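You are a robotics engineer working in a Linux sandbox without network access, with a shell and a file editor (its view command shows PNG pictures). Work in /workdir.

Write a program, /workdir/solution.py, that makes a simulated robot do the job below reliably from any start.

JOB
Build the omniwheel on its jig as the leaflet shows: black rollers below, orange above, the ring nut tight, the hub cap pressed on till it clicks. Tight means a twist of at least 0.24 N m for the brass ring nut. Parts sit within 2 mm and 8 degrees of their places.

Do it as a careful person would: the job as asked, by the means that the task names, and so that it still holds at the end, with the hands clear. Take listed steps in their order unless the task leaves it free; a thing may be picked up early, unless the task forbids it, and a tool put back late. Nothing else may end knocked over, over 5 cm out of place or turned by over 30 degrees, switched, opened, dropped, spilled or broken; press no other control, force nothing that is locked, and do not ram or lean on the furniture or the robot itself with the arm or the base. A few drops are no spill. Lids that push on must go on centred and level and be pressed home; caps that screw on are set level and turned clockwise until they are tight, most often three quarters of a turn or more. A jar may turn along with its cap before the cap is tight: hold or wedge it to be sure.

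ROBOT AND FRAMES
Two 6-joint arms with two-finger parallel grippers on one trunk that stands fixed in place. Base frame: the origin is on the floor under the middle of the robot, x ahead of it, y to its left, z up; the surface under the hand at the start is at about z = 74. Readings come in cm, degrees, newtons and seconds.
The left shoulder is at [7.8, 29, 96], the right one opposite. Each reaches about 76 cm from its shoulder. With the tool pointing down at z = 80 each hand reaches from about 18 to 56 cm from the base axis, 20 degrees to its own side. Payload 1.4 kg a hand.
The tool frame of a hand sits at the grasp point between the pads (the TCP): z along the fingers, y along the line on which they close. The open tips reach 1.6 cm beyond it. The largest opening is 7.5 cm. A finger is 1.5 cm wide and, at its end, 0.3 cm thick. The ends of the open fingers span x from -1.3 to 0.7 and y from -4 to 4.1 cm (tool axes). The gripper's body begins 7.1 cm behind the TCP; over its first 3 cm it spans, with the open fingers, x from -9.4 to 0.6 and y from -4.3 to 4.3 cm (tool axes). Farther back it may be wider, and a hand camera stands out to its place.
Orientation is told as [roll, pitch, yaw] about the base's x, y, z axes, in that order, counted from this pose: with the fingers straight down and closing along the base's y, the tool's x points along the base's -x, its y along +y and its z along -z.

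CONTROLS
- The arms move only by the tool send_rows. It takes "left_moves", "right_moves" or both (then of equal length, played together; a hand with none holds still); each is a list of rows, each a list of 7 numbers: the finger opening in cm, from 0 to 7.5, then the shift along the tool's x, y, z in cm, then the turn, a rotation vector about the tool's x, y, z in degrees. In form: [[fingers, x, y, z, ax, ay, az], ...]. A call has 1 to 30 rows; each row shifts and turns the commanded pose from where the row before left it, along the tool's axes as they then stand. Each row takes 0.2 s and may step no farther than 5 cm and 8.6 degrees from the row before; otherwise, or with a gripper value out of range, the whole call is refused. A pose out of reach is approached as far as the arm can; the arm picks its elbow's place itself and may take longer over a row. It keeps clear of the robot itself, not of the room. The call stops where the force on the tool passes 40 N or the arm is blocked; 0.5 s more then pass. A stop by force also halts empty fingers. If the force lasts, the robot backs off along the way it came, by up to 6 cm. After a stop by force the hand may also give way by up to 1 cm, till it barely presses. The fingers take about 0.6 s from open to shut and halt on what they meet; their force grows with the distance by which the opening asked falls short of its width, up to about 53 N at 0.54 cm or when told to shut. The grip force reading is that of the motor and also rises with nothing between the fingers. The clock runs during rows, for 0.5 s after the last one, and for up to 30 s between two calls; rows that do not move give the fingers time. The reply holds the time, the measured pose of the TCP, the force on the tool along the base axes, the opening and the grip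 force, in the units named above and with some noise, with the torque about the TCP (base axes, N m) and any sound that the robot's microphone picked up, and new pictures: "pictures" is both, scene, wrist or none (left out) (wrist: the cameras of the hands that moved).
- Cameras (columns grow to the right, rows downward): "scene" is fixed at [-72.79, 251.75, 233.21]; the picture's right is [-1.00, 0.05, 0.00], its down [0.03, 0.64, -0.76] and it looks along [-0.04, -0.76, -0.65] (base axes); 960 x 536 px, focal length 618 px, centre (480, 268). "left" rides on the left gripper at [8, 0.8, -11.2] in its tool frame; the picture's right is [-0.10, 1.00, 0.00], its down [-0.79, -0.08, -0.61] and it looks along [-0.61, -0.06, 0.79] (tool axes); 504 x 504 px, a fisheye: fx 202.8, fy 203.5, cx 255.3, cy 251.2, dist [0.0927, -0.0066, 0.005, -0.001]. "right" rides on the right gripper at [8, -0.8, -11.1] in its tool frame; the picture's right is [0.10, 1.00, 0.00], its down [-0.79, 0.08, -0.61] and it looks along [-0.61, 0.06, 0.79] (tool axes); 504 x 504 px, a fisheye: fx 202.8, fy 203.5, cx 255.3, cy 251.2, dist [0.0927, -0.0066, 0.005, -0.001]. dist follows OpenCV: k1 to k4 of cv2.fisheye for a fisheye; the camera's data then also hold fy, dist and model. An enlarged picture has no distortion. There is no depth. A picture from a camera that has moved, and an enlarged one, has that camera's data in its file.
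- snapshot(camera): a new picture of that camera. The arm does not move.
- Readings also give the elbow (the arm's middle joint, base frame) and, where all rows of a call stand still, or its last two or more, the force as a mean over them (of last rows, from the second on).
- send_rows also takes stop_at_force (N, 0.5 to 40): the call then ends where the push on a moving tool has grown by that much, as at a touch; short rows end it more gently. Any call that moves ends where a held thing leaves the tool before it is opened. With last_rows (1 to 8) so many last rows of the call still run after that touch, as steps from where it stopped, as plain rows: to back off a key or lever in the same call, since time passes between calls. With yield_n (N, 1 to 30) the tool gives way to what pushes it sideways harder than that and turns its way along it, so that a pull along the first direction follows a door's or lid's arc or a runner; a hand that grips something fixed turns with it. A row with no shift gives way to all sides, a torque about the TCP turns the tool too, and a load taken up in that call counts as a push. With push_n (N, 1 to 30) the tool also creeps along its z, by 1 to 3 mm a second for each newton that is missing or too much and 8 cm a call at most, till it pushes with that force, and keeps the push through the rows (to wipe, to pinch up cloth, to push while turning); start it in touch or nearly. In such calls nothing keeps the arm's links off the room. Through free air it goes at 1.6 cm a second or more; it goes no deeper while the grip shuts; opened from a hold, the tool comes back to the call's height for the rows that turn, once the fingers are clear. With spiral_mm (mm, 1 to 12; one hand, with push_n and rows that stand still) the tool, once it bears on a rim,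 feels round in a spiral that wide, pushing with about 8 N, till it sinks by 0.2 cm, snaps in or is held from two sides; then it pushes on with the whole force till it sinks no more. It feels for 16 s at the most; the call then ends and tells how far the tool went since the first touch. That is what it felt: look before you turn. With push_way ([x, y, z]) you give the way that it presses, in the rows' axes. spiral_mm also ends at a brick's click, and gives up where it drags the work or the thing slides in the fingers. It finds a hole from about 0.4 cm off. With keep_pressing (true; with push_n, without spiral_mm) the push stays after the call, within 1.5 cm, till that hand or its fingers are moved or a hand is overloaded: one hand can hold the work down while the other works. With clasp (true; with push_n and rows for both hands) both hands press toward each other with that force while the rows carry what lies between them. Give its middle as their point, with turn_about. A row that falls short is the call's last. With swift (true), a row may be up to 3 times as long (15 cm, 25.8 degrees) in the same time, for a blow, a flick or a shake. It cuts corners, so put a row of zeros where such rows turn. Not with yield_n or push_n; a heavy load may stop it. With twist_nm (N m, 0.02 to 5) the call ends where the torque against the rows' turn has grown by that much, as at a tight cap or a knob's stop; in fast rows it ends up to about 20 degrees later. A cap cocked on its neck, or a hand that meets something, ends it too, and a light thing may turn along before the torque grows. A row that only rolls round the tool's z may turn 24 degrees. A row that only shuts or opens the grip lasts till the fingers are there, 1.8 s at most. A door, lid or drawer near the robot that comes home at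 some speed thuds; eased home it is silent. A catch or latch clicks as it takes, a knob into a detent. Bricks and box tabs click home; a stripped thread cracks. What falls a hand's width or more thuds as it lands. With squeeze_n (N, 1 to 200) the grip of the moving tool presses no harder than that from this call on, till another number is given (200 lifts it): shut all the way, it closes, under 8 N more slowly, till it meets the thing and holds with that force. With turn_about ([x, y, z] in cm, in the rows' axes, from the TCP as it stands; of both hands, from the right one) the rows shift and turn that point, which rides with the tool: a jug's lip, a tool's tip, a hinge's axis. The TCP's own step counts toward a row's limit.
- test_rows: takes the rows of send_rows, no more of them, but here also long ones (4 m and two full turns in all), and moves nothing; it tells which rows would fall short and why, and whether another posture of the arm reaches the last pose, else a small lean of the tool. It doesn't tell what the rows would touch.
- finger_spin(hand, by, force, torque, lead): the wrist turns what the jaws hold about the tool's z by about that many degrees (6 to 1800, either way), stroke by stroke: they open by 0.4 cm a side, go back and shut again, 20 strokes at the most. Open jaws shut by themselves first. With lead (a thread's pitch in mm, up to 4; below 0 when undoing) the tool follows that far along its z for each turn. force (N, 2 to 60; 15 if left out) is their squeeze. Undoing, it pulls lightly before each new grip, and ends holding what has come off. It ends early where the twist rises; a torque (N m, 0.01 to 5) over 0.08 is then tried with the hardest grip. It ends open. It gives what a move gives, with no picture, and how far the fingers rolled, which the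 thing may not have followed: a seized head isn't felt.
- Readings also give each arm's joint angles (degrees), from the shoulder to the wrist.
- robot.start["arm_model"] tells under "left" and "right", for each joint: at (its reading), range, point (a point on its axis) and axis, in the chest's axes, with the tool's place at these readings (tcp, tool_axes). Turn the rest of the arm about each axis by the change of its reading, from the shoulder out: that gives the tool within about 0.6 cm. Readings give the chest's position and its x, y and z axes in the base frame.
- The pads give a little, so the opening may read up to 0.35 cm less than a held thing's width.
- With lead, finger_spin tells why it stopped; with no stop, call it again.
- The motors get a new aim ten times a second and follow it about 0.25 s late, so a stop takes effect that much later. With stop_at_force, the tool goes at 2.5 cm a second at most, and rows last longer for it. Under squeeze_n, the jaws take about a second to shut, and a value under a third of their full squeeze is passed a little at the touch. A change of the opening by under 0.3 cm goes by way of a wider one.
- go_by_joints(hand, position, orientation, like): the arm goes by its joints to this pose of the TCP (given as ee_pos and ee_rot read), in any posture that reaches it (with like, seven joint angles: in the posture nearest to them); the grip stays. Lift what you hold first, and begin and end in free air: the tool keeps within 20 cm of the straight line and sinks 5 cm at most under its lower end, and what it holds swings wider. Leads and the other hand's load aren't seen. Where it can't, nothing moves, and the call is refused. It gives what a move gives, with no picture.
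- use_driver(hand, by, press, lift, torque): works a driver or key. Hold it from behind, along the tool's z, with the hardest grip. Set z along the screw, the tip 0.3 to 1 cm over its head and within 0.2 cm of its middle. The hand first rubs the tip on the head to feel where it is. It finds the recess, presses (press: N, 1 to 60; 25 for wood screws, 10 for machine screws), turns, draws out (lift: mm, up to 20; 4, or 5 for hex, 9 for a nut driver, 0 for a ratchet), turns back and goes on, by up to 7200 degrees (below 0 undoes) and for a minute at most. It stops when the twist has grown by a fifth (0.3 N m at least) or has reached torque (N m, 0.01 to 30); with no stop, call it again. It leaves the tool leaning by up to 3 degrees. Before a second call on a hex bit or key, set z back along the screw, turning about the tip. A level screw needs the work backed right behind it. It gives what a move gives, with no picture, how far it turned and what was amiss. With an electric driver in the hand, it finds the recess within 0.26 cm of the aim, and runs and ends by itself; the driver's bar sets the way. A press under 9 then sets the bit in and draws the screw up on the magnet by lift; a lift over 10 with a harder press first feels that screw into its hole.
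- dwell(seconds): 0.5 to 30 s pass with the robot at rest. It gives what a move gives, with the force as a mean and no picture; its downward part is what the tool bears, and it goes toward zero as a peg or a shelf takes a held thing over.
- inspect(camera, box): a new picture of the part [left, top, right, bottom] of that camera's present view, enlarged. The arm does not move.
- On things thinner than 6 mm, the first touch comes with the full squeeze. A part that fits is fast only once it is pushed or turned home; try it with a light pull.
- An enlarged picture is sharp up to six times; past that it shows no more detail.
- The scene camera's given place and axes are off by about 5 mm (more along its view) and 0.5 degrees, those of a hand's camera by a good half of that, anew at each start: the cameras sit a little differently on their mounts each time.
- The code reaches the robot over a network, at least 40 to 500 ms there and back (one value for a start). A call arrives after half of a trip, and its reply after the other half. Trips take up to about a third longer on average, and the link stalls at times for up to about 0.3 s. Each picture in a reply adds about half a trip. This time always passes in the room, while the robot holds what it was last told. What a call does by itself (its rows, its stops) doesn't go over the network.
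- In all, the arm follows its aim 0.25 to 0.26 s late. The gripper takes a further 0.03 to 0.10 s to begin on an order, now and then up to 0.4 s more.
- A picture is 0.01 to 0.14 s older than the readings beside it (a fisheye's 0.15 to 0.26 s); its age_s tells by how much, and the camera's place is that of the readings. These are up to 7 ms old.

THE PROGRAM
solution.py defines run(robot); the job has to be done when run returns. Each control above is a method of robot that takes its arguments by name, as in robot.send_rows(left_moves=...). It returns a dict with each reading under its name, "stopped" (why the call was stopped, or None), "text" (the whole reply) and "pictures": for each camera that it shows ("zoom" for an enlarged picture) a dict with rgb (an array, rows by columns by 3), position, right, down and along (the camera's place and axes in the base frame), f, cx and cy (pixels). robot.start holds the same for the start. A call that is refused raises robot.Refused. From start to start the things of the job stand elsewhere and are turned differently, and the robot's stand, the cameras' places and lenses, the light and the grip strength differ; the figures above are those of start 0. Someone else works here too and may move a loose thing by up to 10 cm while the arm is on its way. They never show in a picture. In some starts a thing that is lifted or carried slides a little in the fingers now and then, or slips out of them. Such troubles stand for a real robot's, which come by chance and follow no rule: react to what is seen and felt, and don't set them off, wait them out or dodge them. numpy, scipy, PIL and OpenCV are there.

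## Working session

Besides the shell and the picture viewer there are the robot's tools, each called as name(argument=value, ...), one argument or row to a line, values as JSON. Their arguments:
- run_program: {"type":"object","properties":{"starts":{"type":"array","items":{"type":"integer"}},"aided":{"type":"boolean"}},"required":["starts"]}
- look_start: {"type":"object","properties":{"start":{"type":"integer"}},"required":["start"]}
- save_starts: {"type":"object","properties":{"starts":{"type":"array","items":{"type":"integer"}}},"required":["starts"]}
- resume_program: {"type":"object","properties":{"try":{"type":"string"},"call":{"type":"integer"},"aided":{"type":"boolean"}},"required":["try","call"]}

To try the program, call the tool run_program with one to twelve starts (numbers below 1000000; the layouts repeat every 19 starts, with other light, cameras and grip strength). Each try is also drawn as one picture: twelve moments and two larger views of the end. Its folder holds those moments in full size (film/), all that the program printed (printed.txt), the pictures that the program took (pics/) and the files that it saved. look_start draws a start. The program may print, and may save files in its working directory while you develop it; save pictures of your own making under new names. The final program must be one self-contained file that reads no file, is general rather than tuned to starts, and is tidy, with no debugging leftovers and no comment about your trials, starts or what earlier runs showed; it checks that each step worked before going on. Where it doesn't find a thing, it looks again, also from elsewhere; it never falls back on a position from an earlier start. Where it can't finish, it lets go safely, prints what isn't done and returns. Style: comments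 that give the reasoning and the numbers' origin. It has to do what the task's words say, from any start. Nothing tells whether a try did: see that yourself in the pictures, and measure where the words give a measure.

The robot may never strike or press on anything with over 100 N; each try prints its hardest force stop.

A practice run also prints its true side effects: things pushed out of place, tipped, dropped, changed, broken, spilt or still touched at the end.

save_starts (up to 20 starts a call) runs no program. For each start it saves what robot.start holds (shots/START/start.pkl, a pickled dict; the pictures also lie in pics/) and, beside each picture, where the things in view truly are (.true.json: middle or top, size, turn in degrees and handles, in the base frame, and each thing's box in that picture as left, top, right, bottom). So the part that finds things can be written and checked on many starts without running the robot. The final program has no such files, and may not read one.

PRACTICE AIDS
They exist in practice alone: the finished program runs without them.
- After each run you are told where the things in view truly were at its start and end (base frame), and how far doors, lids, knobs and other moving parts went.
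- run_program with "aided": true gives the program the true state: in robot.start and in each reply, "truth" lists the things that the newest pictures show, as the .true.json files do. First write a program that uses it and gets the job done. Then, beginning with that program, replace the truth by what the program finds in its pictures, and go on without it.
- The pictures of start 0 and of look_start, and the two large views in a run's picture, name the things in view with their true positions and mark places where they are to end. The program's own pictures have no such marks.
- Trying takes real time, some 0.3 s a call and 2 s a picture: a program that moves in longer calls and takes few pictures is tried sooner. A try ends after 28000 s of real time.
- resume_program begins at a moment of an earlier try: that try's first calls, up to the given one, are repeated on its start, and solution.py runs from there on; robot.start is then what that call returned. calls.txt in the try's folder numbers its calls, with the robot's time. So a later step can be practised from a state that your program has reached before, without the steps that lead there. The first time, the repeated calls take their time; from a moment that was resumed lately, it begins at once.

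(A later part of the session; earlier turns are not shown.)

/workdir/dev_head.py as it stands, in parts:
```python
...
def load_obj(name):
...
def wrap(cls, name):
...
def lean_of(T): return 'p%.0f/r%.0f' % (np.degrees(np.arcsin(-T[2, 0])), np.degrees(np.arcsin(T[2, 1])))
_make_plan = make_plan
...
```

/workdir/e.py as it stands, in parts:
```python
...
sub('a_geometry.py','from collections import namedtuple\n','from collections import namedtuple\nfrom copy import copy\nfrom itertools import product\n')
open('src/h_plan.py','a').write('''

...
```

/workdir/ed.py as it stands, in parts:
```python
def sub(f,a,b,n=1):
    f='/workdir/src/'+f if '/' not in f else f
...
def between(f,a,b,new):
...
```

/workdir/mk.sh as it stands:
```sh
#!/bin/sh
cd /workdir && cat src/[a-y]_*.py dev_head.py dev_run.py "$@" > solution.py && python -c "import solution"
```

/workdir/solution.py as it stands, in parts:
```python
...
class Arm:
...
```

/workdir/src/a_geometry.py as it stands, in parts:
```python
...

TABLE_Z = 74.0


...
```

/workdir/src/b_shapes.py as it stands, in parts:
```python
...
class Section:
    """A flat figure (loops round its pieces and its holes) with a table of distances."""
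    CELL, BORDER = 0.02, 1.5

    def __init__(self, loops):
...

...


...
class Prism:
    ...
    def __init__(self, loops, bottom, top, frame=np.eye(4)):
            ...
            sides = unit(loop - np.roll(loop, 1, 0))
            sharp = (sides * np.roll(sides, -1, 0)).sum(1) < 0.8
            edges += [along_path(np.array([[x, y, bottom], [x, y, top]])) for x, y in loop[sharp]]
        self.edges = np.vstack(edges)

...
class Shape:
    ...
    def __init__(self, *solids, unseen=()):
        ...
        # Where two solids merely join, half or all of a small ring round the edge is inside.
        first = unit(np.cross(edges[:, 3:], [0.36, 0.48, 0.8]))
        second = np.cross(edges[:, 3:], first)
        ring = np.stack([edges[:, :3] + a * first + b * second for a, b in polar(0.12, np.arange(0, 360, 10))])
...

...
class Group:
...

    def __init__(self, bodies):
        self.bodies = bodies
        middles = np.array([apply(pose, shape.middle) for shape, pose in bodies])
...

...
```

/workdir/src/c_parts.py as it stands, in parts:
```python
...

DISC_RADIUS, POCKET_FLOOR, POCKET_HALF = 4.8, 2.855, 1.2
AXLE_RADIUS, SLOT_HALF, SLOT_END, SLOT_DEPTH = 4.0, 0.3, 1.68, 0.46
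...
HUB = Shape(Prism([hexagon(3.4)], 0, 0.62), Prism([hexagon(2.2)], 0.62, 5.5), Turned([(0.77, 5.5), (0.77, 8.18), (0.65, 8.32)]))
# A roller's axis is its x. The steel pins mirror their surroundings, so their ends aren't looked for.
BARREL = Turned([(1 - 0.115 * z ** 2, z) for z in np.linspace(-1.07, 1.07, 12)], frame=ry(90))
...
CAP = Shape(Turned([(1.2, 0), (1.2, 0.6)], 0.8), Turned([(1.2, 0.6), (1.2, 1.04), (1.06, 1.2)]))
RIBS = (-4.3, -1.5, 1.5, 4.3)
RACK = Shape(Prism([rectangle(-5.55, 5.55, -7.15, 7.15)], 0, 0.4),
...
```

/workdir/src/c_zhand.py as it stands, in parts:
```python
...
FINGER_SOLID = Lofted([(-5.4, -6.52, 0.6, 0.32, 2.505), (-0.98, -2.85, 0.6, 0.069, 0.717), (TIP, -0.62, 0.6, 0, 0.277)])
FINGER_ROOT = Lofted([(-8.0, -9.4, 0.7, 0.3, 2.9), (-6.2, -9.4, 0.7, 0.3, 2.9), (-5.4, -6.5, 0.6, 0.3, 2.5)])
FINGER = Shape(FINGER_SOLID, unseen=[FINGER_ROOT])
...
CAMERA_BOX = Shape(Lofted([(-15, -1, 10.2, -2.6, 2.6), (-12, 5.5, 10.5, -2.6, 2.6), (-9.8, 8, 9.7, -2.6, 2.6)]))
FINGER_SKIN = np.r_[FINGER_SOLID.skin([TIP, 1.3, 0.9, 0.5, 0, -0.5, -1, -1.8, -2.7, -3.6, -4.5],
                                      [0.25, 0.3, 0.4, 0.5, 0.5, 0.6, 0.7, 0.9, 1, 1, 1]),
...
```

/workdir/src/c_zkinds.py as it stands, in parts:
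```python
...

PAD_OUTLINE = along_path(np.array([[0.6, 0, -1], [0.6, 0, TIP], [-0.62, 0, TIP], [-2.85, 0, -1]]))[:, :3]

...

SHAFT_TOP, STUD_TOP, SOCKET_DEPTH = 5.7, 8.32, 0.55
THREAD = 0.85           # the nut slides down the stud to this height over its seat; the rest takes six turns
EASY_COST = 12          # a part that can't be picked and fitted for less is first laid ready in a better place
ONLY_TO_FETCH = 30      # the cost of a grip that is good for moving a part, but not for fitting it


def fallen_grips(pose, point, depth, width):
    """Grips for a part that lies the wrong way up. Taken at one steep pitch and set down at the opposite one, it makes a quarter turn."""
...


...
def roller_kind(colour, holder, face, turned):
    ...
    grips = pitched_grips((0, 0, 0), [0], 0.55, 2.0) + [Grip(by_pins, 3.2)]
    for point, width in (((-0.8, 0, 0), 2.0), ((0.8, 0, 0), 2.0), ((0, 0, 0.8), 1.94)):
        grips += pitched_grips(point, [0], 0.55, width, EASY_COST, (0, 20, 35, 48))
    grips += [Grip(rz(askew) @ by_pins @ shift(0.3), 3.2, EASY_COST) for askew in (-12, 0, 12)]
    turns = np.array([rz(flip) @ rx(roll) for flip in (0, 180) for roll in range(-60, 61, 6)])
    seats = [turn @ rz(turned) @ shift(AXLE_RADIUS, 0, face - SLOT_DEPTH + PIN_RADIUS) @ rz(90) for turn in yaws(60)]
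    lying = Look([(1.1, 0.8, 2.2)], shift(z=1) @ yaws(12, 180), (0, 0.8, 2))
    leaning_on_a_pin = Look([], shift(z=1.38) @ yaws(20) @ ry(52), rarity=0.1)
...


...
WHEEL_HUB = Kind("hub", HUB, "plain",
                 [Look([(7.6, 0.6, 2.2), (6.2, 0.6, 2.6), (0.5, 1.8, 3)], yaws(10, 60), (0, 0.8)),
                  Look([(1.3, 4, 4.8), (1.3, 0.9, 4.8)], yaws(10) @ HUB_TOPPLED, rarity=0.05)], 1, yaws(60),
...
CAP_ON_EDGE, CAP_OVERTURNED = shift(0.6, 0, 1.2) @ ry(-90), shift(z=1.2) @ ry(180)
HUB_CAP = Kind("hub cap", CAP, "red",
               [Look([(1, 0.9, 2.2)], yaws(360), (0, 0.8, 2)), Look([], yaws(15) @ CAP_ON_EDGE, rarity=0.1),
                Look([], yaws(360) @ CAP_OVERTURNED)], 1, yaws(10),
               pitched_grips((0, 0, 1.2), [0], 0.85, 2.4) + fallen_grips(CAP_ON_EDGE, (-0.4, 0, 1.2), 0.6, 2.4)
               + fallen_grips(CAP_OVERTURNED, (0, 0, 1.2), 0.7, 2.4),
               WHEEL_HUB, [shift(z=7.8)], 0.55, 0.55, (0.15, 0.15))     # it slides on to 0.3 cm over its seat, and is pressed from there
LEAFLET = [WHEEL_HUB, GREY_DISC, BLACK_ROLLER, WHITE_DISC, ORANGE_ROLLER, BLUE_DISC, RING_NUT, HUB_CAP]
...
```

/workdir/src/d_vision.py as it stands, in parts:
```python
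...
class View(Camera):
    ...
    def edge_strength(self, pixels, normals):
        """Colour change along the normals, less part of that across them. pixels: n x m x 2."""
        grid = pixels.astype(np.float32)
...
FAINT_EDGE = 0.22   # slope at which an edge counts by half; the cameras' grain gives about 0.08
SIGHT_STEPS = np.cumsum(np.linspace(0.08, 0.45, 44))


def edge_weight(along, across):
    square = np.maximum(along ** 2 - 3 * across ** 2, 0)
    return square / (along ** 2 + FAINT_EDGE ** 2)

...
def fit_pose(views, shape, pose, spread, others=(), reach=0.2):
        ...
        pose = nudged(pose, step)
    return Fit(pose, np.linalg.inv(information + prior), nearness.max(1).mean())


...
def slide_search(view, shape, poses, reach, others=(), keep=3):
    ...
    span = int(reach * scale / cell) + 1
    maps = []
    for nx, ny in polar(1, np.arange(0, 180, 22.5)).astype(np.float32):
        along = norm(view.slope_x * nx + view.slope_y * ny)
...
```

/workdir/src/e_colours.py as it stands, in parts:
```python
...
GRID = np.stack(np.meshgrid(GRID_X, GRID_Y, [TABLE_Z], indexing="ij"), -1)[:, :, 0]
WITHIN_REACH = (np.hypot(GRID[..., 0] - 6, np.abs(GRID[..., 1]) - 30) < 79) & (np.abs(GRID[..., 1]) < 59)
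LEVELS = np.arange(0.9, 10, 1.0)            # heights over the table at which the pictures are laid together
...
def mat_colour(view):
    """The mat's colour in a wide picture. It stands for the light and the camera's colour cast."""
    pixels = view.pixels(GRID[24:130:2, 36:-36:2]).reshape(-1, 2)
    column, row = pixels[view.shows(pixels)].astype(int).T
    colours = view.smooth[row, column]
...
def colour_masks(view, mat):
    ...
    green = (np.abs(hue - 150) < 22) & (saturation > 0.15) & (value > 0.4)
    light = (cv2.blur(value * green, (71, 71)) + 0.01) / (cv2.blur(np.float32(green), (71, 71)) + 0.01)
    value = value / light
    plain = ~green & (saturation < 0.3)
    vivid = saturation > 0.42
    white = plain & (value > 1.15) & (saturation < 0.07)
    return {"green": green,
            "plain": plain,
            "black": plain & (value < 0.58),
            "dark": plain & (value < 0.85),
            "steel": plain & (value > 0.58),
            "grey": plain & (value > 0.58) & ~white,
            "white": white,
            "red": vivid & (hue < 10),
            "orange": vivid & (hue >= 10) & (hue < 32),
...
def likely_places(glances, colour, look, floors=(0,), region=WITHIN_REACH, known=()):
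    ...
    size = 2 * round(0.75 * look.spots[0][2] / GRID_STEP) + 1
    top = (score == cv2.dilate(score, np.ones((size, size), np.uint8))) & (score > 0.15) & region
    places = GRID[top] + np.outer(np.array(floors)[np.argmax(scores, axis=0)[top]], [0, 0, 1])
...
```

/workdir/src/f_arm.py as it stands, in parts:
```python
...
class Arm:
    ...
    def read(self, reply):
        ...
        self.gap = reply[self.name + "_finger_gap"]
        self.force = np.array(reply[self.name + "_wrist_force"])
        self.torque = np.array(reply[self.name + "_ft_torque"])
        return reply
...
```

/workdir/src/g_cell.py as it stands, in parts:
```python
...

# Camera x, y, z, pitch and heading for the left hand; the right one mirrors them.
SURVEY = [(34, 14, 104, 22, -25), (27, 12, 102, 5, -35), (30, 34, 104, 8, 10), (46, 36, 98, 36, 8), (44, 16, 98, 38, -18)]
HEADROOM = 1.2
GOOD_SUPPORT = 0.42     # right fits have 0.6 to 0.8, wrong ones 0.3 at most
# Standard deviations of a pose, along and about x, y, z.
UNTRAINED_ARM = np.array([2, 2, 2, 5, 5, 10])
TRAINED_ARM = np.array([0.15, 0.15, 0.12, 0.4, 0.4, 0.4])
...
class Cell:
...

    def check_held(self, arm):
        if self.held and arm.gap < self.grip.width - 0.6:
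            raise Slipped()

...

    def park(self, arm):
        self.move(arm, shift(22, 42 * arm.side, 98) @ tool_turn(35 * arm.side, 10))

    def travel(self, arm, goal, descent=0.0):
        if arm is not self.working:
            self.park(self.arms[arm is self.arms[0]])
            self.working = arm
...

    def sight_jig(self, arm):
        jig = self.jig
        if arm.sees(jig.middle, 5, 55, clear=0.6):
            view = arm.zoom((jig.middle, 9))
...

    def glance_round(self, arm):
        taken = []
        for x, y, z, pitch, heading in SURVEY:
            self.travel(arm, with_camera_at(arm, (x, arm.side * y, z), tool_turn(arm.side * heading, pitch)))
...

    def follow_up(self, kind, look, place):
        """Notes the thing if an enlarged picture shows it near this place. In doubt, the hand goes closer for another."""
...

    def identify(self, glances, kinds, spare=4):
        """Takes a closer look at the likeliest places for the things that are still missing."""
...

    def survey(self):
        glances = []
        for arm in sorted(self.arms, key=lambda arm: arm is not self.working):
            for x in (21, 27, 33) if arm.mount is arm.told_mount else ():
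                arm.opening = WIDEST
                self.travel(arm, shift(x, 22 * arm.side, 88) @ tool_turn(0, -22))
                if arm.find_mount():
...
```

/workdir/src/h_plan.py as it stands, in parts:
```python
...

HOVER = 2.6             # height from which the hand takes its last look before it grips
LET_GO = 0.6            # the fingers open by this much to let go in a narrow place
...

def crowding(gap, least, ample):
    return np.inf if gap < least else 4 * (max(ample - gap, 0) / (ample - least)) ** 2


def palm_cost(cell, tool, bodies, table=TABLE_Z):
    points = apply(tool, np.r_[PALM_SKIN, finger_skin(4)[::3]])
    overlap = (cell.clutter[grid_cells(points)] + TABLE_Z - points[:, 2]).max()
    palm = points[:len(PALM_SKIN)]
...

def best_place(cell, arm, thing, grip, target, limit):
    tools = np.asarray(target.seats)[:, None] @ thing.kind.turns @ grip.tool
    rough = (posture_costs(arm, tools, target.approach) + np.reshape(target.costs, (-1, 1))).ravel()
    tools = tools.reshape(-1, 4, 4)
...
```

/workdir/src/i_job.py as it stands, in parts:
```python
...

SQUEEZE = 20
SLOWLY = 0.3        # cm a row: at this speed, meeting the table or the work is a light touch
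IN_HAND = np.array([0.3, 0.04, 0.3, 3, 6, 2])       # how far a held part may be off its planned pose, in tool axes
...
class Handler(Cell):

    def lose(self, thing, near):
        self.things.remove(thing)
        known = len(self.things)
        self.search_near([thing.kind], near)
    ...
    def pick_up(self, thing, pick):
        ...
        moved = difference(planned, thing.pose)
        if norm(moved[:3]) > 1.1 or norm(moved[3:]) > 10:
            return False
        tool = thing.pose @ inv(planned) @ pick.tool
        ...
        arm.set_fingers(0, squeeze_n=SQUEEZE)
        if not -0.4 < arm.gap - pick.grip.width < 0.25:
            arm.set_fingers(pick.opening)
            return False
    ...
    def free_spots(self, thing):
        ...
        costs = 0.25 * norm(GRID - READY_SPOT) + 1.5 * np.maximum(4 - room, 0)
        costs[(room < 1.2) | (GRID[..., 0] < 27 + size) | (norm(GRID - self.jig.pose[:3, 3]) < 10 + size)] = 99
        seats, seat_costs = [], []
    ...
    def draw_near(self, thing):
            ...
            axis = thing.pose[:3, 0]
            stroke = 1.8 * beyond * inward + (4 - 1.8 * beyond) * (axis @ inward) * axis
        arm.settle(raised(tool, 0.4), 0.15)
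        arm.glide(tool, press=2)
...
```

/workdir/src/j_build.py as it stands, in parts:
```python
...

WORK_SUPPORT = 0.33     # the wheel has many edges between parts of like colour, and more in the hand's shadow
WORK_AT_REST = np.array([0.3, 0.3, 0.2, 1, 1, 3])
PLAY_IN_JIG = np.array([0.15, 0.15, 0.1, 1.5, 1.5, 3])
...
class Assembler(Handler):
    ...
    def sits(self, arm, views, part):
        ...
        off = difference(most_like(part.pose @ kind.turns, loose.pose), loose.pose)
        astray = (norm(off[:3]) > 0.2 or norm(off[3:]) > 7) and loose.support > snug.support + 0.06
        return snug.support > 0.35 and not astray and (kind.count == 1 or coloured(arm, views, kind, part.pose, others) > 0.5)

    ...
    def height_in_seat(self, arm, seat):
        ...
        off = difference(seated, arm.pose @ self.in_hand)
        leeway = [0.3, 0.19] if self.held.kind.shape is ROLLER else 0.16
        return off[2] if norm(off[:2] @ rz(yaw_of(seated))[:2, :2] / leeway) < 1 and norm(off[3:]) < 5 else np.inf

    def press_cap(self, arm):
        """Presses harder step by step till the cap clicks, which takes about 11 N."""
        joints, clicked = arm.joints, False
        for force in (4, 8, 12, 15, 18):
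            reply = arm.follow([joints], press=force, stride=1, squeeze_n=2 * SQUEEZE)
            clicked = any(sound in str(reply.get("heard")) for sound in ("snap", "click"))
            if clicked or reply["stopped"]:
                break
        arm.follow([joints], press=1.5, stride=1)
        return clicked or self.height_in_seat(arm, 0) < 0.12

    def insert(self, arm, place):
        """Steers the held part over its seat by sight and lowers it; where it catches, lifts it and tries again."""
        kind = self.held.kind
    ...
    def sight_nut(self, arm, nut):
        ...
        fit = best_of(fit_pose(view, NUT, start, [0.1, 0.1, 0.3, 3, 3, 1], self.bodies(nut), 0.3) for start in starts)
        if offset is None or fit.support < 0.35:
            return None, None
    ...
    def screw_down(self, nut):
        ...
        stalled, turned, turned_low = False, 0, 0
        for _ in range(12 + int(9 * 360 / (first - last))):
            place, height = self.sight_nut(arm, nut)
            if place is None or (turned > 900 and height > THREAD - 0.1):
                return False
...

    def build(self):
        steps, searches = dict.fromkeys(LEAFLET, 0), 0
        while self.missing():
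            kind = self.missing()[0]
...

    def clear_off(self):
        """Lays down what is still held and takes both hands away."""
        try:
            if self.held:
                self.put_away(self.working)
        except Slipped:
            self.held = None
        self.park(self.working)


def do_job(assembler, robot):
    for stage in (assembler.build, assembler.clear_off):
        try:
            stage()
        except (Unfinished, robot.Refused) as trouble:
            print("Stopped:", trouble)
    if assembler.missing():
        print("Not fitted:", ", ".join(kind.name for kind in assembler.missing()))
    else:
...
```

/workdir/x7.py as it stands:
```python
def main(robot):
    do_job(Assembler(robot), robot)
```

```bash
cd /workdir && python - <<'EOF'
from ed import *
sub('src/e_colours.py', '''    value = value / light
    plain = ~green & (saturation < 0.3)
    vivid = saturation > 0.42
    white = plain & (value > 1.15) & (saturation < 0.07)
    return {"green": green,
            "plain": plain,
            "black": plain & (value < 0.58),
            "dark": plain & (value < 0.85),
            "steel": plain & (value > 0.58),
            "grey": plain & (value > 0.58) & ~white,
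            "white": white,
''', '''    # In an enlarged picture that mat lies in the part's own shadow, which would make a black part seem lighter.
    black_up_close = (view.fisheye is None) & (value < 0.58)
    value = value / light
    plain = ~green & (saturation < 0.3)
    vivid = saturation > 0.42
    return {"green": green,
            "plain": plain,
            "black": plain & ((value < 0.58) | black_up_close),
            "dark": plain & (value < 0.85),
            "steel": plain & (value > 0.58),
            "grey": plain & (value > 0.58) & ((value < 1.15) | (saturation > 0.045)),
            "white": plain & (value > 1.1) & (saturation < 0.075),
''')
sub('src/d_vision.py', '''    return Fit(pose, np.linalg.inv(information + prior), nearness.max(1).mean())
''', '''    # Less than 3 cm of edge could fit by chance, and counts for less.
    return Fit(pose, np.linalg.inv(information + prior), nearness.max(1).sum() / max(len(nearness), 3 / EDGE_STEP))
''')
between('src/g_cell.py', '    def follow_up(', '    def identify(', '''    def mistaken(self, view, kind, place, others):
        """Under a colour cast, only their shapes tell the two pale discs apart. The grey one's is the white one's
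        upper layer and fits both; the white one's fits the grey disc worse by 0.15 or more."""
        if kind not in (GREY_DISC, WHITE_DISC):
            return False
        grey, white = (self.measure(view, disc, place, others).support for disc in (GREY_DISC, WHITE_DISC))
        return (kind is WHITE_DISC) != (white > grey - 0.06)

    def follow_up(self, kind, look, place):
        """Notes the thing if an enlarged picture shows it near this place. In doubt, the hand goes closer for another."""
        arm, others = self.arms[int(place[1] < 0)], self.bodies()
        for within, lean in ((42, None), (22, 15)):
            view = self.look(arm, place + apply(look.poses[0], kind.shape.middle), kind.shape.radius + 2, within, lean, others)
            fit = self.measure(view, kind, place, others)
            colour = coloured(arm, [view], kind, fit.pose, others)
            if colour < 0.25 or any(norm(fit.pose[:3, 3] - thing.pose[:3, 3]) < 1.4 for thing in self.every(kind)):
                return
            if fit.support < GOOD_SUPPORT - 0.12 or (fit.support > GOOD_SUPPORT + 0.06 and colour > 0.5):
                break
        if fit.support > GOOD_SUPPORT and colour > 0.42 and not self.mistaken(view, kind, place, others):
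            self.things.append(Thing(kind, fit))

''')
sub('src/j_build.py', 'WORK_SUPPORT = 0.33     #', 'WORK_SUPPORT = 0.3      #')
sub('src/j_build.py', 'return snug.support > 0.35 and', 'return snug.support > WORK_SUPPORT and')
sub('src/j_build.py', 'if offset is None or fit.support < 0.35:', 'if offset is None or fit.support < WORK_SUPPORT + 0.05:')
between('src/j_build.py', '    def press_cap(', '    def insert(', '''    def press_cap(self, arm):
        """Presses harder step by step till the cap clicks, which takes about 11 N.
        Should the click go unheard, the cap has to be seen in its seat after the hardest press."""
        joints = arm.joints
        for force in (4, 8, 12, 15, 18):
            reply = arm.follow([joints], press=force, stride=1, squeeze_n=2 * SQUEEZE)
            clicked = any(sound in str(reply.get("heard")) for sound in ("snap", "click"))
            if clicked or reply["stopped"]:
                break
        arm.follow([joints], press=1.5, stride=1)
        return clicked or (not reply["stopped"] and self.height_in_seat(arm, 0) < 0.1)

''')
sub('src/c_zkinds.py', '''               pitched_grips((0, 0, 1.2), [0], 0.85, 2.4) + fallen_grips(CAP_ON_EDGE, (-0.4, 0, 1.2), 0.6, 2.4)
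               + fallen_grips(CAP_OVERTURNED, (0, 0, 1.2), 0.7, 2.4),
''', '''               pitched_grips((0, 0, 1.2), [0], 0.85, 2.4, pitches=(-15, 0, 10, 18, 25))
               + pitched_grips((0, 0, 1.2), [0], 0.85, 2.4, ONLY_TO_FETCH)
               + fallen_grips(CAP_ON_EDGE, (-0.4, 0, 1.2), 0.6, 2.4) + fallen_grips(CAP_OVERTURNED, (0, 0, 1.2), 0.7, 2.4),
''')
sub('src/c_zkinds.py', '''    for point, width in (((-0.8, 0, 0), 2.0), ((0.8, 0, 0), 2.0), ((0, 0, 0.8), 1.94)):
        grips += pitched_grips(point, [0], 0.55, width, EASY_COST, (0, 20, 35, 48))
''', '''    for point in ((-0.8, 0, 0), (0.8, 0, 0), (0, 0, 0.45)):
        grips += pitched_grips(point, [0], 0.55, 2.0, EASY_COST, (0, 20, 35, 48))
    grips += pitched_grips((0, 0, 0.8), [0], 0.55, 1.94, ONLY_TO_FETCH, (0, 20, 35, 48))
''')
sub('src/i_job.py', '''            stroke = 1.8 * beyond * inward + (4 - 1.8 * beyond) * (axis @ inward) * axis
''', '''            across = 2 * max(beyond - 0.3, 0)
            stroke = across * inward + (4 - across) * (axis @ inward) * axis
''')
EOF
cat > t45.py <<'EOF'
from lib import *
import lib
for f in sorted(glob.glob('runs/03[6-9]_start*/notes.txt')):
    for m in re.finditer(r'\[(\d+) \d+\] PLAN (.*? roller|hub cap) (\[.*?\]) (\w+ w (1.94|2.4) .*?) seat',open(f).read()):
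        c,thing,target=load_obj(f[:-9]+'plan%03d.pkl'%int(m.group(1))); t=time.time()
        cap=thing.kind is HUB_CAP
        r=lib._make_plan(c,thing,target,EASY_COST if cap else ANY_COST); p,q=r or (None,None)
        if cap and not r:
            c.__class__=Assembler
            r=lib._make_plan(c,thing,c.free_spots(thing),ANY_COST); thing.pose=r[1].pose; r=lib._make_plan(c,thing,target,EASY_COST*2); p,q=r or (None,None); print('  via ready', end=' ')
        print(f[5:-10],m.group(2),m.group(3),m.group(4).split('drop')[1],'=>',p and (p.arm.name,p.grip.width,p.grip.cost,round(p.opening,2),lean_of(p.tool)),'%.1f'%(time.time()-t))
EOF
python t45.py
```

```text
036_start14 black roller [44.6  31.04 75.63]  0.0 p19/r1 p20/r0 => ('left', 3.2, 12, 3.8, 'p0/r1') 1.5
037_start0 orange roller [70.24 -1.06 75.1 ]  0.0 p43/r24 p48/r6 => ('right', 2.0, 12, 3.0, 'p43/r24') 0.3
037_start0 hub cap [32.64 -5.07 73.93]  0.4 p35/r-0 p35/r0 => ('left', 2.4, 0.0, 3.9, 'p10/r-0') 0.1
037_start0 hub cap [36.15 -0.1  74.09]  0.4 p39/r2 p42/r0 => ('left', 2.4, 0.0, 3.9, 'p8/r-3') 0.3
037_start11 black roller [63.29 10.03 74.93]  0.0 p0/r30 p-0/r0 => ('left', 2.0, 12, 3.0, 'p18/r24') 1.4
037_start11 black roller [69.14 12.58 75.05]  0.0 p28/r36 p35/r0 => ('left', 1.94, 30, 2.94, 'p28/r36') 0.3
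037_start11 orange roller [66.43 -0.58 75.33]  0.0 p14/r-42 p20/r0 => ('left', 1.94, 30, 2.54, 'p14/r-42') 0.7
  via ready 037_start11 hub cap [64.73  7.39 74.07]  0.4 p48/r-0 p48/r0 => ('left', 2.4, 0.0, 3.9, 'p10/r0') 0.3
037_start13 black roller [77.44 28.75 75.32]  0.0 p14/r42 p20/r0 => ('left', 1.94, 30, 2.54, 'p14/r42') 0.8
037_start13 orange roller [70.11 -1.14 75.34]  0.0 p38/r32 p48/r-6 => ('left', 2.0, 12, 2.6, 'p38/r32') 0.7
  via ready 037_start13 hub cap [ 58.31 -18.55  74.06]  0.4 p34/r1 p35/r0 => ('left', 2.4, 0.0, 3.9, 'p10/r0') 0.3
037_start14 black roller [44.67 30.91 75.59]  0.0 p20/r2 p20/r0 => ('left', 3.2, 12, 3.8, 'p14/r3') 1.4
037_start14 hub cap [35.48 -7.41 73.94]  0.4 p35/r-0 p35/r0 => ('left', 2.4, 0.0, 3.9, 'p10/r-0') 0.1
037_start18 hub cap [ 49.59 -38.23  73.89]  0.4 p19/r1 p20/r0 => ('right', 2.4, 0.0, 3.9, 'p17/r1') 0.2
037_start42 hub cap [ 57.92 -18.63  74.04]  0.4 p19/r1 p20/r0 => ('right', 2.4, 0.0, 3.9, 'p17/r1') 0.1
037_start42 hub cap [35.99 -0.12 74.08]  0.4 p25/r1 p28/r0 => ('right', 2.4, 0.0, 3.9, 'p15/r1') 0.1
037_start46 hub cap [29.84 -9.14 73.93]  0.4 p27/r-0 p28/r0 => ('right', 2.4, 0.0, 3.9, 'p24/r-0') 0.1
037_start7 black roller [63.13  6.22 75.3 ]  0.0 p18/r-30 p20/r0 => ('left', 2.0, 12, 2.6, 'p18/r-30') 0.5
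  via ready 037_start7 hub cap [56.11  1.52 74.11]  0.4 p35/r1 p35/r0 => ('left', 2.4, 0.0, 3.9, 'p18/r0') 0.8
038_start100 orange roller [ 69.19 -22.79  74.66]  0.0 p31/r-24 p35/r6 => ('right', 1.94, 30, 2.94, 'p31/r-24') 0.6
  via ready 038_start100 hub cap [ 56.18 -22.91  73.81]  0.15 p42/r-0 p42/r0 => ('left', 2.4, 0.0, 3.9, 'p10/r0') 0.8
038_start101 black roller [52.67 -3.62 75.87]  0.0 p31/r-24 p34/r-12 => ('left', 2.0, 12, 3.5, 'p33/r-18') 2.0
038_start101 black roller [69.61 -7.38 75.12]  0.0 p30/r-30 p35/r0 => ('right', 2.0, 12, 3.5, 'p45/r-18') 0.8
038_start101 hub cap [ 29.97 -28.44  74.15]  0.15 p9/r1 p10/r0 => ('right', 2.4, 0.0, 3.9, 'p9/r1') 0.1
038_start102 black roller [63.07  6.27 75.1 ]  0.0 p15/r-42 p20/r0 => ('left', 1.94, 30, 2.54, 'p15/r-42') 1.0
038_start102 black roller [63.27  6.34 74.82]  0.0 p16/r-36 p20/r0 => ('left', 1.94, 30, 2.54, 'p16/r-36') 1.0
  via ready 038_start102 hub cap [56.51  1.92 73.95]  0.15 p35/r0 p35/r0 => ('left', 2.4, 0.0, 3.9, 'p18/r0') 1.0
038_start103 hub cap [29.9  -9.07 73.88]  0.15 p42/r0 p42/r0 => ('right', 2.4, 0.0, 3.9, 'p25/r0') 0.3
038_start104 black roller [69.07  7.26 75.05]  0.0 p43/r24 p48/r-6 => ('left', 2.0, 12, 3.0, 'p43/r24') 0.5
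038_start104 orange roller [ 73.9  -15.99  74.96]  0.0 p40/r30 p48/r6 => ('right', 2.0, 12, 2.6, 'p40/r30') 0.7
038_start104 orange roller [ 74.34 -15.5   75.05]  0.0 p28/r36 p35/r6 => ('right', 2.0, 12, 2.6, 'p40/r30') 0.6
  via ready 038_start104 hub cap [ 47.45 -26.48  74.  ]  0.15 p34/r1 p35/r0 => ('left', 2.4, 0.0, 3.9, 'p25/r0') 0.5
  via ready 038_start105 hub cap [ 37.36 -18.62  73.98]  0.15 p34/r1 p35/r0 => ('left', 2.4, 0.0, 3.9, 'p10/r0') 0.5
038_start106 black roller [63.68 10.2  75.08]  0.0 p17/r30 p20/r0 => ('left', 2.0, 12, 3.0, 'p18/r24') 1.7
038_start106 black roller [69.09 12.37 75.05]  0.0 p28/r36 p35/r0 => ('left', 1.94, 30, 2.94, 'p28/r36') 0.4
038_start106 orange roller [66.6  -0.69 75.16]  0.0 p14/r-42 p20/r0 => ('left', 1.94, 30, 2.54, 'p14/r-42') 0.9
  via ready 038_start106 hub cap [64.79  7.21 74.08]  0.15 p48/r-0 p48/r0 => ('left', 2.4, 0.0, 3.9, 'p10/r0') 0.5
038_start107 hub cap [39.42 -5.24 73.97]  0.15 p40/r-0 p42/r0 => ('left', 2.4, 0.0, 3.9, 'p25/r-2') 0.2
038_start108 black roller [76.64 28.33 75.22]  0.0 p14/r42 p20/r0 => ('left', 1.94, 30, 2.54, 'p14/r42') 1.1
038_start108 black roller [77.52 28.18 75.16]  0.0 p14/r42 p20/r0 => ('left', 1.94, 30, 2.54, 'p14/r42') 0.9
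038_start108 black roller [77.51 28.21 75.19]  0.0 p15/r42 p20/r0 => ('left', 1.94, 30, 2.54, 'p15/r42') 0.9
038_start108 black roller [75.84 28.29 75.27]  0.0 p25/r42 p35/r-6 => ('left', 1.94, 30, 2.54, 'p14/r42') 1.2
038_start108 black roller [76.08 28.31 75.31]  0.0 p0/r-42 p-0/r0 => ('left', 1.94, 30, 2.54, 'p14/r42') 1.1
038_start108 black roller [76.59 28.36 75.24]  0.0 p14/r42 p20/r0 => ('left', 1.94, 30, 2.54, 'p14/r42') 1.1
038_start108 orange roller [ 47.73 -14.17  75.74]  0.0 p4/r15 p48/r6 => ('right', 2.0, 12, 3.0, 'p-8/r-7') 1.0
038_start108 orange roller [70.8  -1.02 75.06]  0.0 p40/r30 p48/r-6 => ('left', 2.0, 12, 2.6, 'p40/r30') 0.8
  via ready 038_start108 hub cap [ 58.44 -18.64  74.04]  0.15 p34/r1 p35/r0 => ('left', 2.4, 0.0, 3.9, 'p10/r0') 0.6
038_start109 hub cap [35.31 -7.49 74.15]  0.15 p36/r0 p35/r0 => ('left', 2.4, 0.0, 3.9, 'p10/r1') 0.2
039_start110 black roller [67.68 -1.17 75.04]  0.0 p30/r30 p35/r0 => ('right', 2.0, 12, 2.6, 'p30/r30') 0.7
039_start110 hub cap [ 49.03 -27.29  73.99]  0.15 p27/r1 p28/r0 => ('right', 2.4, 0.0, 3.9, 'p24/r1') 0.1
039_start111 orange roller [64.66  3.97 75.16]  0.0 p30/r-30 p35/r6 => ('left', 2.0, 12, 3.0, 'p43/r24') 1.8
039_start111 hub cap [38.88 -6.39 73.88]  0.15 p19/r0 p20/r0 => ('right', 2.4, 0.0, 3.9, 'p17/r0') 0.5
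039_start112 hub cap [ 63.76 -23.8   73.98]  0.15 p28/r1 p28/r0 => ('right', 2.4, 0.0, 3.9, 'p25/r1') 0.1
039_start113 orange roller [ 71.26 -15.05  75.02]  0.0 p32/r24 p35/r6 => ('right', 2.0, 12, 3.0, 'p32/r24') 1.3
039_start113 hub cap [ 49.4  -38.17  74.02]  0.15 p19/r1 p20/r0 => ('right', 2.4, 0.0, 3.9, 'p17/r1') 0.1
039_start114 orange roller [70.34 -1.01 75.29]  0.0 p40/r30 p48/r6 => ('right', 2.0, 12, 3.0, 'p43/r24') 0.3
039_start114 hub cap [32.6  -5.11 73.77]  0.15 p34/r-0 p35/r0 => ('left', 2.4, 0.0, 3.9, 'p9/r-1') 1.7
039_start115 hub cap [37.93 -8.28 74.2 ]  0.15 p33/r1 p35/r0 => ('right', 2.4, 0.0, 3.9, 'p23/r1') 0.8
039_start116 black roller [67.02 -2.02 75.16]  0.0 p16/r36 p20/r6 => ('right', 1.94, 30, 2.94, 'p16/r36') 1.1
  via ready 039_start116 hub cap [ 70.71 -25.73  74.1 ]  0.15 p48/r-0 p48/r0 => ('right', 2.4, 0.0, 3.9, 'p25/r0') 0.4
039_start117 orange roller [66.45 -3.82 75.06]  0.0 p32/r24 p35/r6 => ('right', 2.0, 12, 3.0, 'p32/r24') 0.9
039_start117 orange roller [66.94  9.57 75.08]  0.0 p-0/r-30 p-0/r0 => ('left', 2.0, 12, 2.6, 'p17/r-30') 1.6
  via ready 039_start117 hub cap [ 62.9  -22.31  73.85]  0.15 p42/r0 p42/r0 => ('left', 2.4, 0.0, 3.9, 'p18/r0') 0.6
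039_start118 hub cap [ 57.79 -18.62  73.84]  0.15 p19/r0 p20/r0 => ('right', 2.4, 0.0, 3.9, 'p17/r0') 0.3
039_start127 black roller [76.55 28.65 75.27]  0.0 p14/r42 p20/r0 => ('left', 1.94, 30, 2.54, 'p14/r42') 1.0
039_start127 orange roller [69.69  6.95 75.29]  0.0 p30/r-30 p35/r-6 => ('left', 2.0, 12, 2.6, 'p30/r-30') 1.0
039_start127 orange roller [70.91 -1.13 75.19]  0.0 p36/r36 p48/r-6 => ('left', 1.94, 30, 2.94, 'p36/r36') 0.8
  via ready 039_start127 hub cap [ 58.46 -18.3   73.99]  0.15 p35/r1 p35/r0 => ('left', 2.4, 0.0, 3.9, 'p10/r0') 0.5
```

```bash
cd /workdir && python - <<'EOF'
from ed import *
s=open('src/a_geometry.py').read()
open('src/a_geometry.py','w').write('''"""Builds the omniwheel on its jig in the leaflet's order: hub, grey disc, six black rollers, white disc,
six orange rollers, blue disc, brass ring nut, hub cap.

The parts fit to within a millimetre, while the arms' readings are off by some millimetres and degrees. So:
- Each arm first learns its own errors from pictures of the jig, which is fixed.
- Things are found by colour in wide pictures, and measured by fitting their models' edges to enlarged ones.
- For each part, the arm, grip and seat are chosen that leave the hand the most room. A part that can't be
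  fitted as it lies is first laid ready in front of the robot.
- The held part and its seat are measured in the same picture, so that the camera's own error drops out.
- A part counts as fitted only when pictures from two sides show it in its seat.

Lengths are in cm, angles in degrees, forces in N and torques in N m.
"""
'''+s)
sub('src/a_geometry.py','TABLE_Z = 74.0\n','TABLE_Z = 74.0      # its rough height as told; the frame that the arms learn makes this exact\n')

sub('src/b_shapes.py','    CELL, BORDER = 0.02, 1.5\n','    CELL, BORDER = 0.02, 1.5    # finer than the closest fit; wider than any clearance that matters\n')
sub('src/b_shapes.py','''            sharp = (sides * np.roll(sides, -1, 0)).sum(1) < 0.8
''','''            sharp = (sides * np.roll(sides, -1, 0)).sum(1) < 0.8    # true corners, not the small bends of an arc
''')
sub('src/b_shapes.py','''        first = unit(np.cross(edges[:, 3:], [0.36, 0.48, 0.8]))
''','''        first = unit(np.cross(edges[:, 3:], [0.36, 0.48, 0.8]))     # any direction that no edge has
''')
sub('src/b_shapes.py','''    def __init__(self, bodies):
        self.bodies = bodies''','''    def __init__(self, bodies):
        self.bodies = bodies''')

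sub('src/c_parts.py','''DISC_RADIUS, POCKET_FLOOR''','''# A part's frame lies in the middle of its underside, with z along the wheel's axis.
DISC_RADIUS, POCKET_FLOOR''')
sub('src/c_parts.py','''# A roller's axis is its x. The steel''','''# A roller's frame lies in its centre, with x along its axis. The steel''')
sub('src/c_parts.py','''RIBS = (''','''# The two roller racks beside the jig are modelled because a roller may lie on or between their ribs.
RIBS = (''')

sub('src/c_zhand.py','''FINGER_ROOT = ''','''# The rest follows the told sizes of the gripper and the place of its camera, with a little to spare.
FINGER_ROOT = ''')
sub('src/c_zhand.py','''FINGER_SKIN = ''','''# Points on the hand's surface, for measuring clearances; they lie closest at the fingertips, which come nearest to things.
FINGER_SKIN = ''')

sub('src/c_zkinds.py','''PAD_OUTLINE = along''','''# The outline of a finger's pad, as in FINGER_SOLID.
PAD_OUTLINE = along''')
sub('src/c_zkinds.py','''SHAFT_TOP, STUD_TOP, SOCKET_DEPTH = 5.7, 8.32, 0.55
''','''# The heights and widths in this section are those of the models above.
SHAFT_TOP, STUD_TOP, SOCKET_DEPTH = 5.7, 8.32, 0.55
''')
sub('src/c_zkinds.py','''ONLY_TO_FETCH = 30      # the cost of a grip that is good for moving a part, but not for fitting it
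''','''ONLY_TO_FETCH = 30      # the cost of a grip that is good for moving a part, but not for fitting it
FLOORS = (0, 0.8, 2)    # a small part may lie on the table, on the jig's plate or on a disc
''')
s=open('src/c_zkinds.py').read(); a,b=s.split('def fallen_grips'); open('src/c_zkinds.py','w').write(a+'def fallen_grips'+b.replace('(0, 0.8, 2)','FLOORS').replace('yaws(10, 60), (0, 0.8))','yaws(10, 60), FLOORS[:2])'))
sub('src/c_zkinds.py','''HUB_CAP = Kind(''','''# The soft wrist can press the cap home only with the hand fairly upright, so steeper grips serve just to fetch it.
HUB_CAP = Kind(''')
sub('src/c_zkinds.py','''    turns = np.array([rz(flip)''','''    # Beyond 60 degrees round the barrel, the lower finger would be in the table or the disc.
    turns = np.array([rz(flip)''')

sub('src/d_vision.py','''SIGHT_STEPS = np.cumsum(np.linspace(0.08, 0.45, 44))
''','''SIGHT_STEPS = np.cumsum(np.linspace(0.08, 0.45, 44))    # 12 cm along a line of sight, which passes the tallest part
''')
sub('src/d_vision.py','''def edge_weight(along, across):
''','''def edge_weight(along, across):
    """From 0 to 1 with the edge's contrast; 0 where it runs over 30 degrees off the expected direction."""
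''')
sub('src/d_vision.py','''"""Colour change along the normals, less part of that across them. pixels: n x m x 2."""''','''"""The colour's change along the normals, and across them. pixels: n x m x 2."""''')
sub('src/d_vision.py','''    maps = []
''','''    maps = []       # one for each direction of an edge, in cells of about 1 mm
''')

sub('src/e_colours.py','''WITHIN_REACH = ''','''# The told reach of 76 cm from a shoulder, and 3 cm more for the fingertips and a part's own size.
WITHIN_REACH = ''')
sub('src/e_colours.py','''    pixels = view.pixels(GRID[24:130:2, 36:-36:2]).reshape(-1, 2)
''','''    pixels = view.pixels(GRID[24:130:2, 36:-36:2]).reshape(-1, 2)      # the middle of the table
''')
sub('src/e_colours.py','''    light = (cv2.blur(''','''    # Brightness counts against that of the mat round about, which takes out shadows and the lens's dark rim.
    light = (cv2.blur(''')
sub('src/e_colours.py','''    top = (score ==''','''    # The limit is low, since a wrong lead only costs a closer look.
    top = (score ==''')

sub('src/g_cell.py','''HEADROOM = 1.2
GOOD_SUPPORT = 0.42     # right fits have 0.6 to 0.8, wrong ones 0.3 at most
# Standard deviations of a pose, along and about x, y, z.
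''','''HEADROOM = 1.2          # more than the moving arm sags below its path
GOOD_SUPPORT = 0.42     # a picture bears out 0.5 to 0.8 of a right fit's edges, and about 0.3 by chance
# Standard deviations of a pose, along and about x, y, z. The untrained arm's cover the told errors of the readings;
# the trained arm's are what its error model leaves over.
''')
sub('src/g_cell.py','''# Camera x, y, z, pitch and heading for the left hand; the right one mirrors them.
''','''# Camera x, y, z, pitch and heading from which the left hand sees its half of the table from all sides; the right one mirrors them.
''')
sub('src/g_cell.py','''    def check_held(self, arm):
''','''    def check_held(self, arm):
        """The pads give by 0.35 cm at most, so a gap well under that means that the part is gone."""
''')
sub('src/g_cell.py','''    def park(self, arm):
''','''    def park(self, arm):
        """Beside its own shoulder, the hand is clear of the work and of the other arm."""
''')
sub('src/g_cell.py','''    def travel(self, arm, goal, descent=0.0):
''','''    def travel(self, arm, goal, descent=0.0):
        """Makes this arm the working one and takes it to the goal, the last cm of descent straight down."""
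''')
sub('src/g_cell.py','''    def sight_jig(self, arm):
''','''    def sight_jig(self, arm):
        """Each sight of the jig from another posture tells more of the arm's errors."""
''')
sub('src/g_cell.py','''    def glance_round(self, arm):
''','''    def glance_round(self, arm):
        """Wide pictures of this arm's half of the table. Their poses are corrected at the end by all that the arm has learnt."""
''')
sub('src/g_cell.py','''    def survey(self):
        glances = []
        for arm in sorted(self.arms, key=lambda arm: arm is not self.working):
''','''    def survey(self):
        """Looks over the whole table with both hands' cameras for the things not yet found."""
        glances = []
        for arm in sorted(self.arms, key=lambda arm: arm is not self.working):
            # The dark fingers show well against the mat; if something else lies behind them, the hand moves on.
''')

sub('src/h_plan.py','''HOVER = 2.6 ''','''# Choices are ranked by cost: about 1 for a slight drawback, 4 for a margin that is only just enough.
HOVER = 2.6 ''')
sub('src/h_plan.py','''def crowding(gap, least, ample):
''','''def crowding(gap, least, ample):
    """The cost of a clearance."""
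''')
sub('src/h_plan.py','''def palm_cost(cell, tool, bodies, table=TABLE_Z):
''','''def palm_cost(cell, tool, bodies, table=TABLE_Z):
    """The cost of the hand's bulk at this pose. The clutter's heights are upper bounds, so they weigh heavily but don't forbid."""
''')
sub('src/h_plan.py','''def best_place(cell, arm, thing, grip, target, limit):
''','''def best_place(cell, arm, thing, grip, target, limit):
    """The cost and the way of setting the thing on the target with this grip; no way if all cost more than the limit."""
''')

sub('src/i_job.py','''SQUEEZE = 20
''','''SQUEEZE = 20        # ample for parts that weigh under 1 N
''')
sub('src/i_job.py','''    def lose(self, thing, near):
''','''    def lose(self, thing, near):
        """Forgets where the thing was and looks for it round this point."""
''')
sub('src/i_job.py','''        if norm(moved[:3]) > 1.1 or norm(moved[3:]) > 10:
''','''        if norm(moved[:3]) > 1.1 or norm(moved[3:]) > 10:      # more than a sighting errs, so the planned clearances are void
''')
sub('src/i_job.py','''        if not -0.4 < arm.gap - pick.grip.width < 0.25:
''','''        if not -0.4 < arm.gap - pick.grip.width < 0.25:         # the pads give by up to 0.35 cm
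''')
sub('src/i_job.py','''        costs[(room < 1.2)''','''        # Not in a tight spot, at the table's near edge, or where it would hinder the work on the jig.
        costs[(room < 1.2)''')

sub('src/j_build.py','''WORK_AT_REST = ''','''# Standard deviations of poses: the arm's remaining error, the hub's play in its socket, and a part's in its seat.
WORK_AT_REST = ''')
sub('src/j_build.py','''        astray = (norm''','''        # The job allows 2 mm and 8 degrees.
        astray = (norm''')
sub('src/j_build.py','''        leeway = [0.3, 0.19] if self.held.kind.shape is ROLLER else 0.16
''','''        leeway = [0.3, 0.19] if self.held.kind.shape is ROLLER else 0.16       # the fit's play and the picture's error
''')
sub('src/j_build.py','''        for _ in range(12 + int(9 * 360 / (first - last))):
            place, height = self.sight_nut(arm, nut)
''','''        for _ in range(12 + int(9 * 360 / (first - last))):     # half again as many turns as the thread has
            place, height = self.sight_nut(arm, nut)
            # A nut that hasn't sunk in two and a half turns has missed the thread.
''')
sub('src/j_build.py','''    def build(self):
''','''    def build(self):
        """Works through the leaflet. A part takes one to three steps, so the limits leave room for many setbacks."""
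''')
between('src/j_build.py','    def clear_off(','    if assembler.missing():','''    def clear_off(self):
        """Lays down what is still held and takes the hands away."""
        if self.held:
            with suppress(Slipped):
                self.put_away(self.working)
        self.held = None
        if self.working:
            self.park(self.working)


def run(robot):
    assembler = Assembler(robot)
    for stage in (assembler.build, assembler.clear_off):
        try:
            stage()
        except (Unfinished, robot.Refused) as trouble:
            print("Stopped:", trouble)
''')
s=open('dev_run.py').read()
open('dev_run.py','w').write('''_run = run
def do_job(assembler, robot):
    global Assembler
    A = Assembler; 
    for stage in (assembler.build, assembler.clear_off):
        try: stage()
        except (Unfinished, robot.Refused) as trouble: print("Stopped:", trouble)
    print("missing", [k.name for k in assembler.missing()])
'''+s)
open('x7.py','w').write('def main(robot):\n    _run(robot)\n')
EOF
cat > final.sh <<'EOF'
#!/bin/sh
cd /workdir && cat src/[a-y]_*.py > solution.py && python -c "import solution" && wc solution.py
EOF
chmod +x final.sh; ./final.sh; python -m pyflakes solution.py 2>&1 | head; python - <<'EOF'
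import re,collections
s=open('/workdir/solution.py').read()
names=set(re.findall(r'^\s*(?:def|class) (\w+)',s,re.M))|set(re.findall(r'\b[A-Z][A-Z_]{2,}\b',s))
cnt=collections.Counter(re.findall(r'\w+',s))
print([n for n in names if cnt[n]<2])
print([a for a in set(re.findall(r'self\.(\w+)',s)) if len(re.findall(r'\.'+a+r'\b',s))<2 and 'def '+a not in s])
print(sorted((len(l) for l in s.splitlines()),reverse=True)[:30])
EOF
```

```text
  2185  14470 114767 solution.py
python3.13: No module named pyflakes
['MORPH_ELLIPSE', 'INTER_AREA']
['force']
[139, 138, 138, 138, 137, 137, 137, 137, 136, 136, 135, 135, 134, 134, 133, 133, 133, 132, 131, 131, 131, 130, 130, 129, 129, 129, 129, 129, 129, 128]
```

```bash
cd /workdir && python - <<'EOF'
from ed import *
sub('src/f_arm.py','''        self.force = np.array(reply[self.name + "_wrist_force"])
''','')
open('dev_head.py','a').write('''@wrap(Arm, 'read')
def _(old, arm, reply):
    arm.force = np.array(reply[arm.name + "_wrist_force"]); return old(arm, reply)
''')
EOF
./mk.sh x7.py && rm -rf old/src_040 && cp -r src old/src_040
```

```text
(no output)
```

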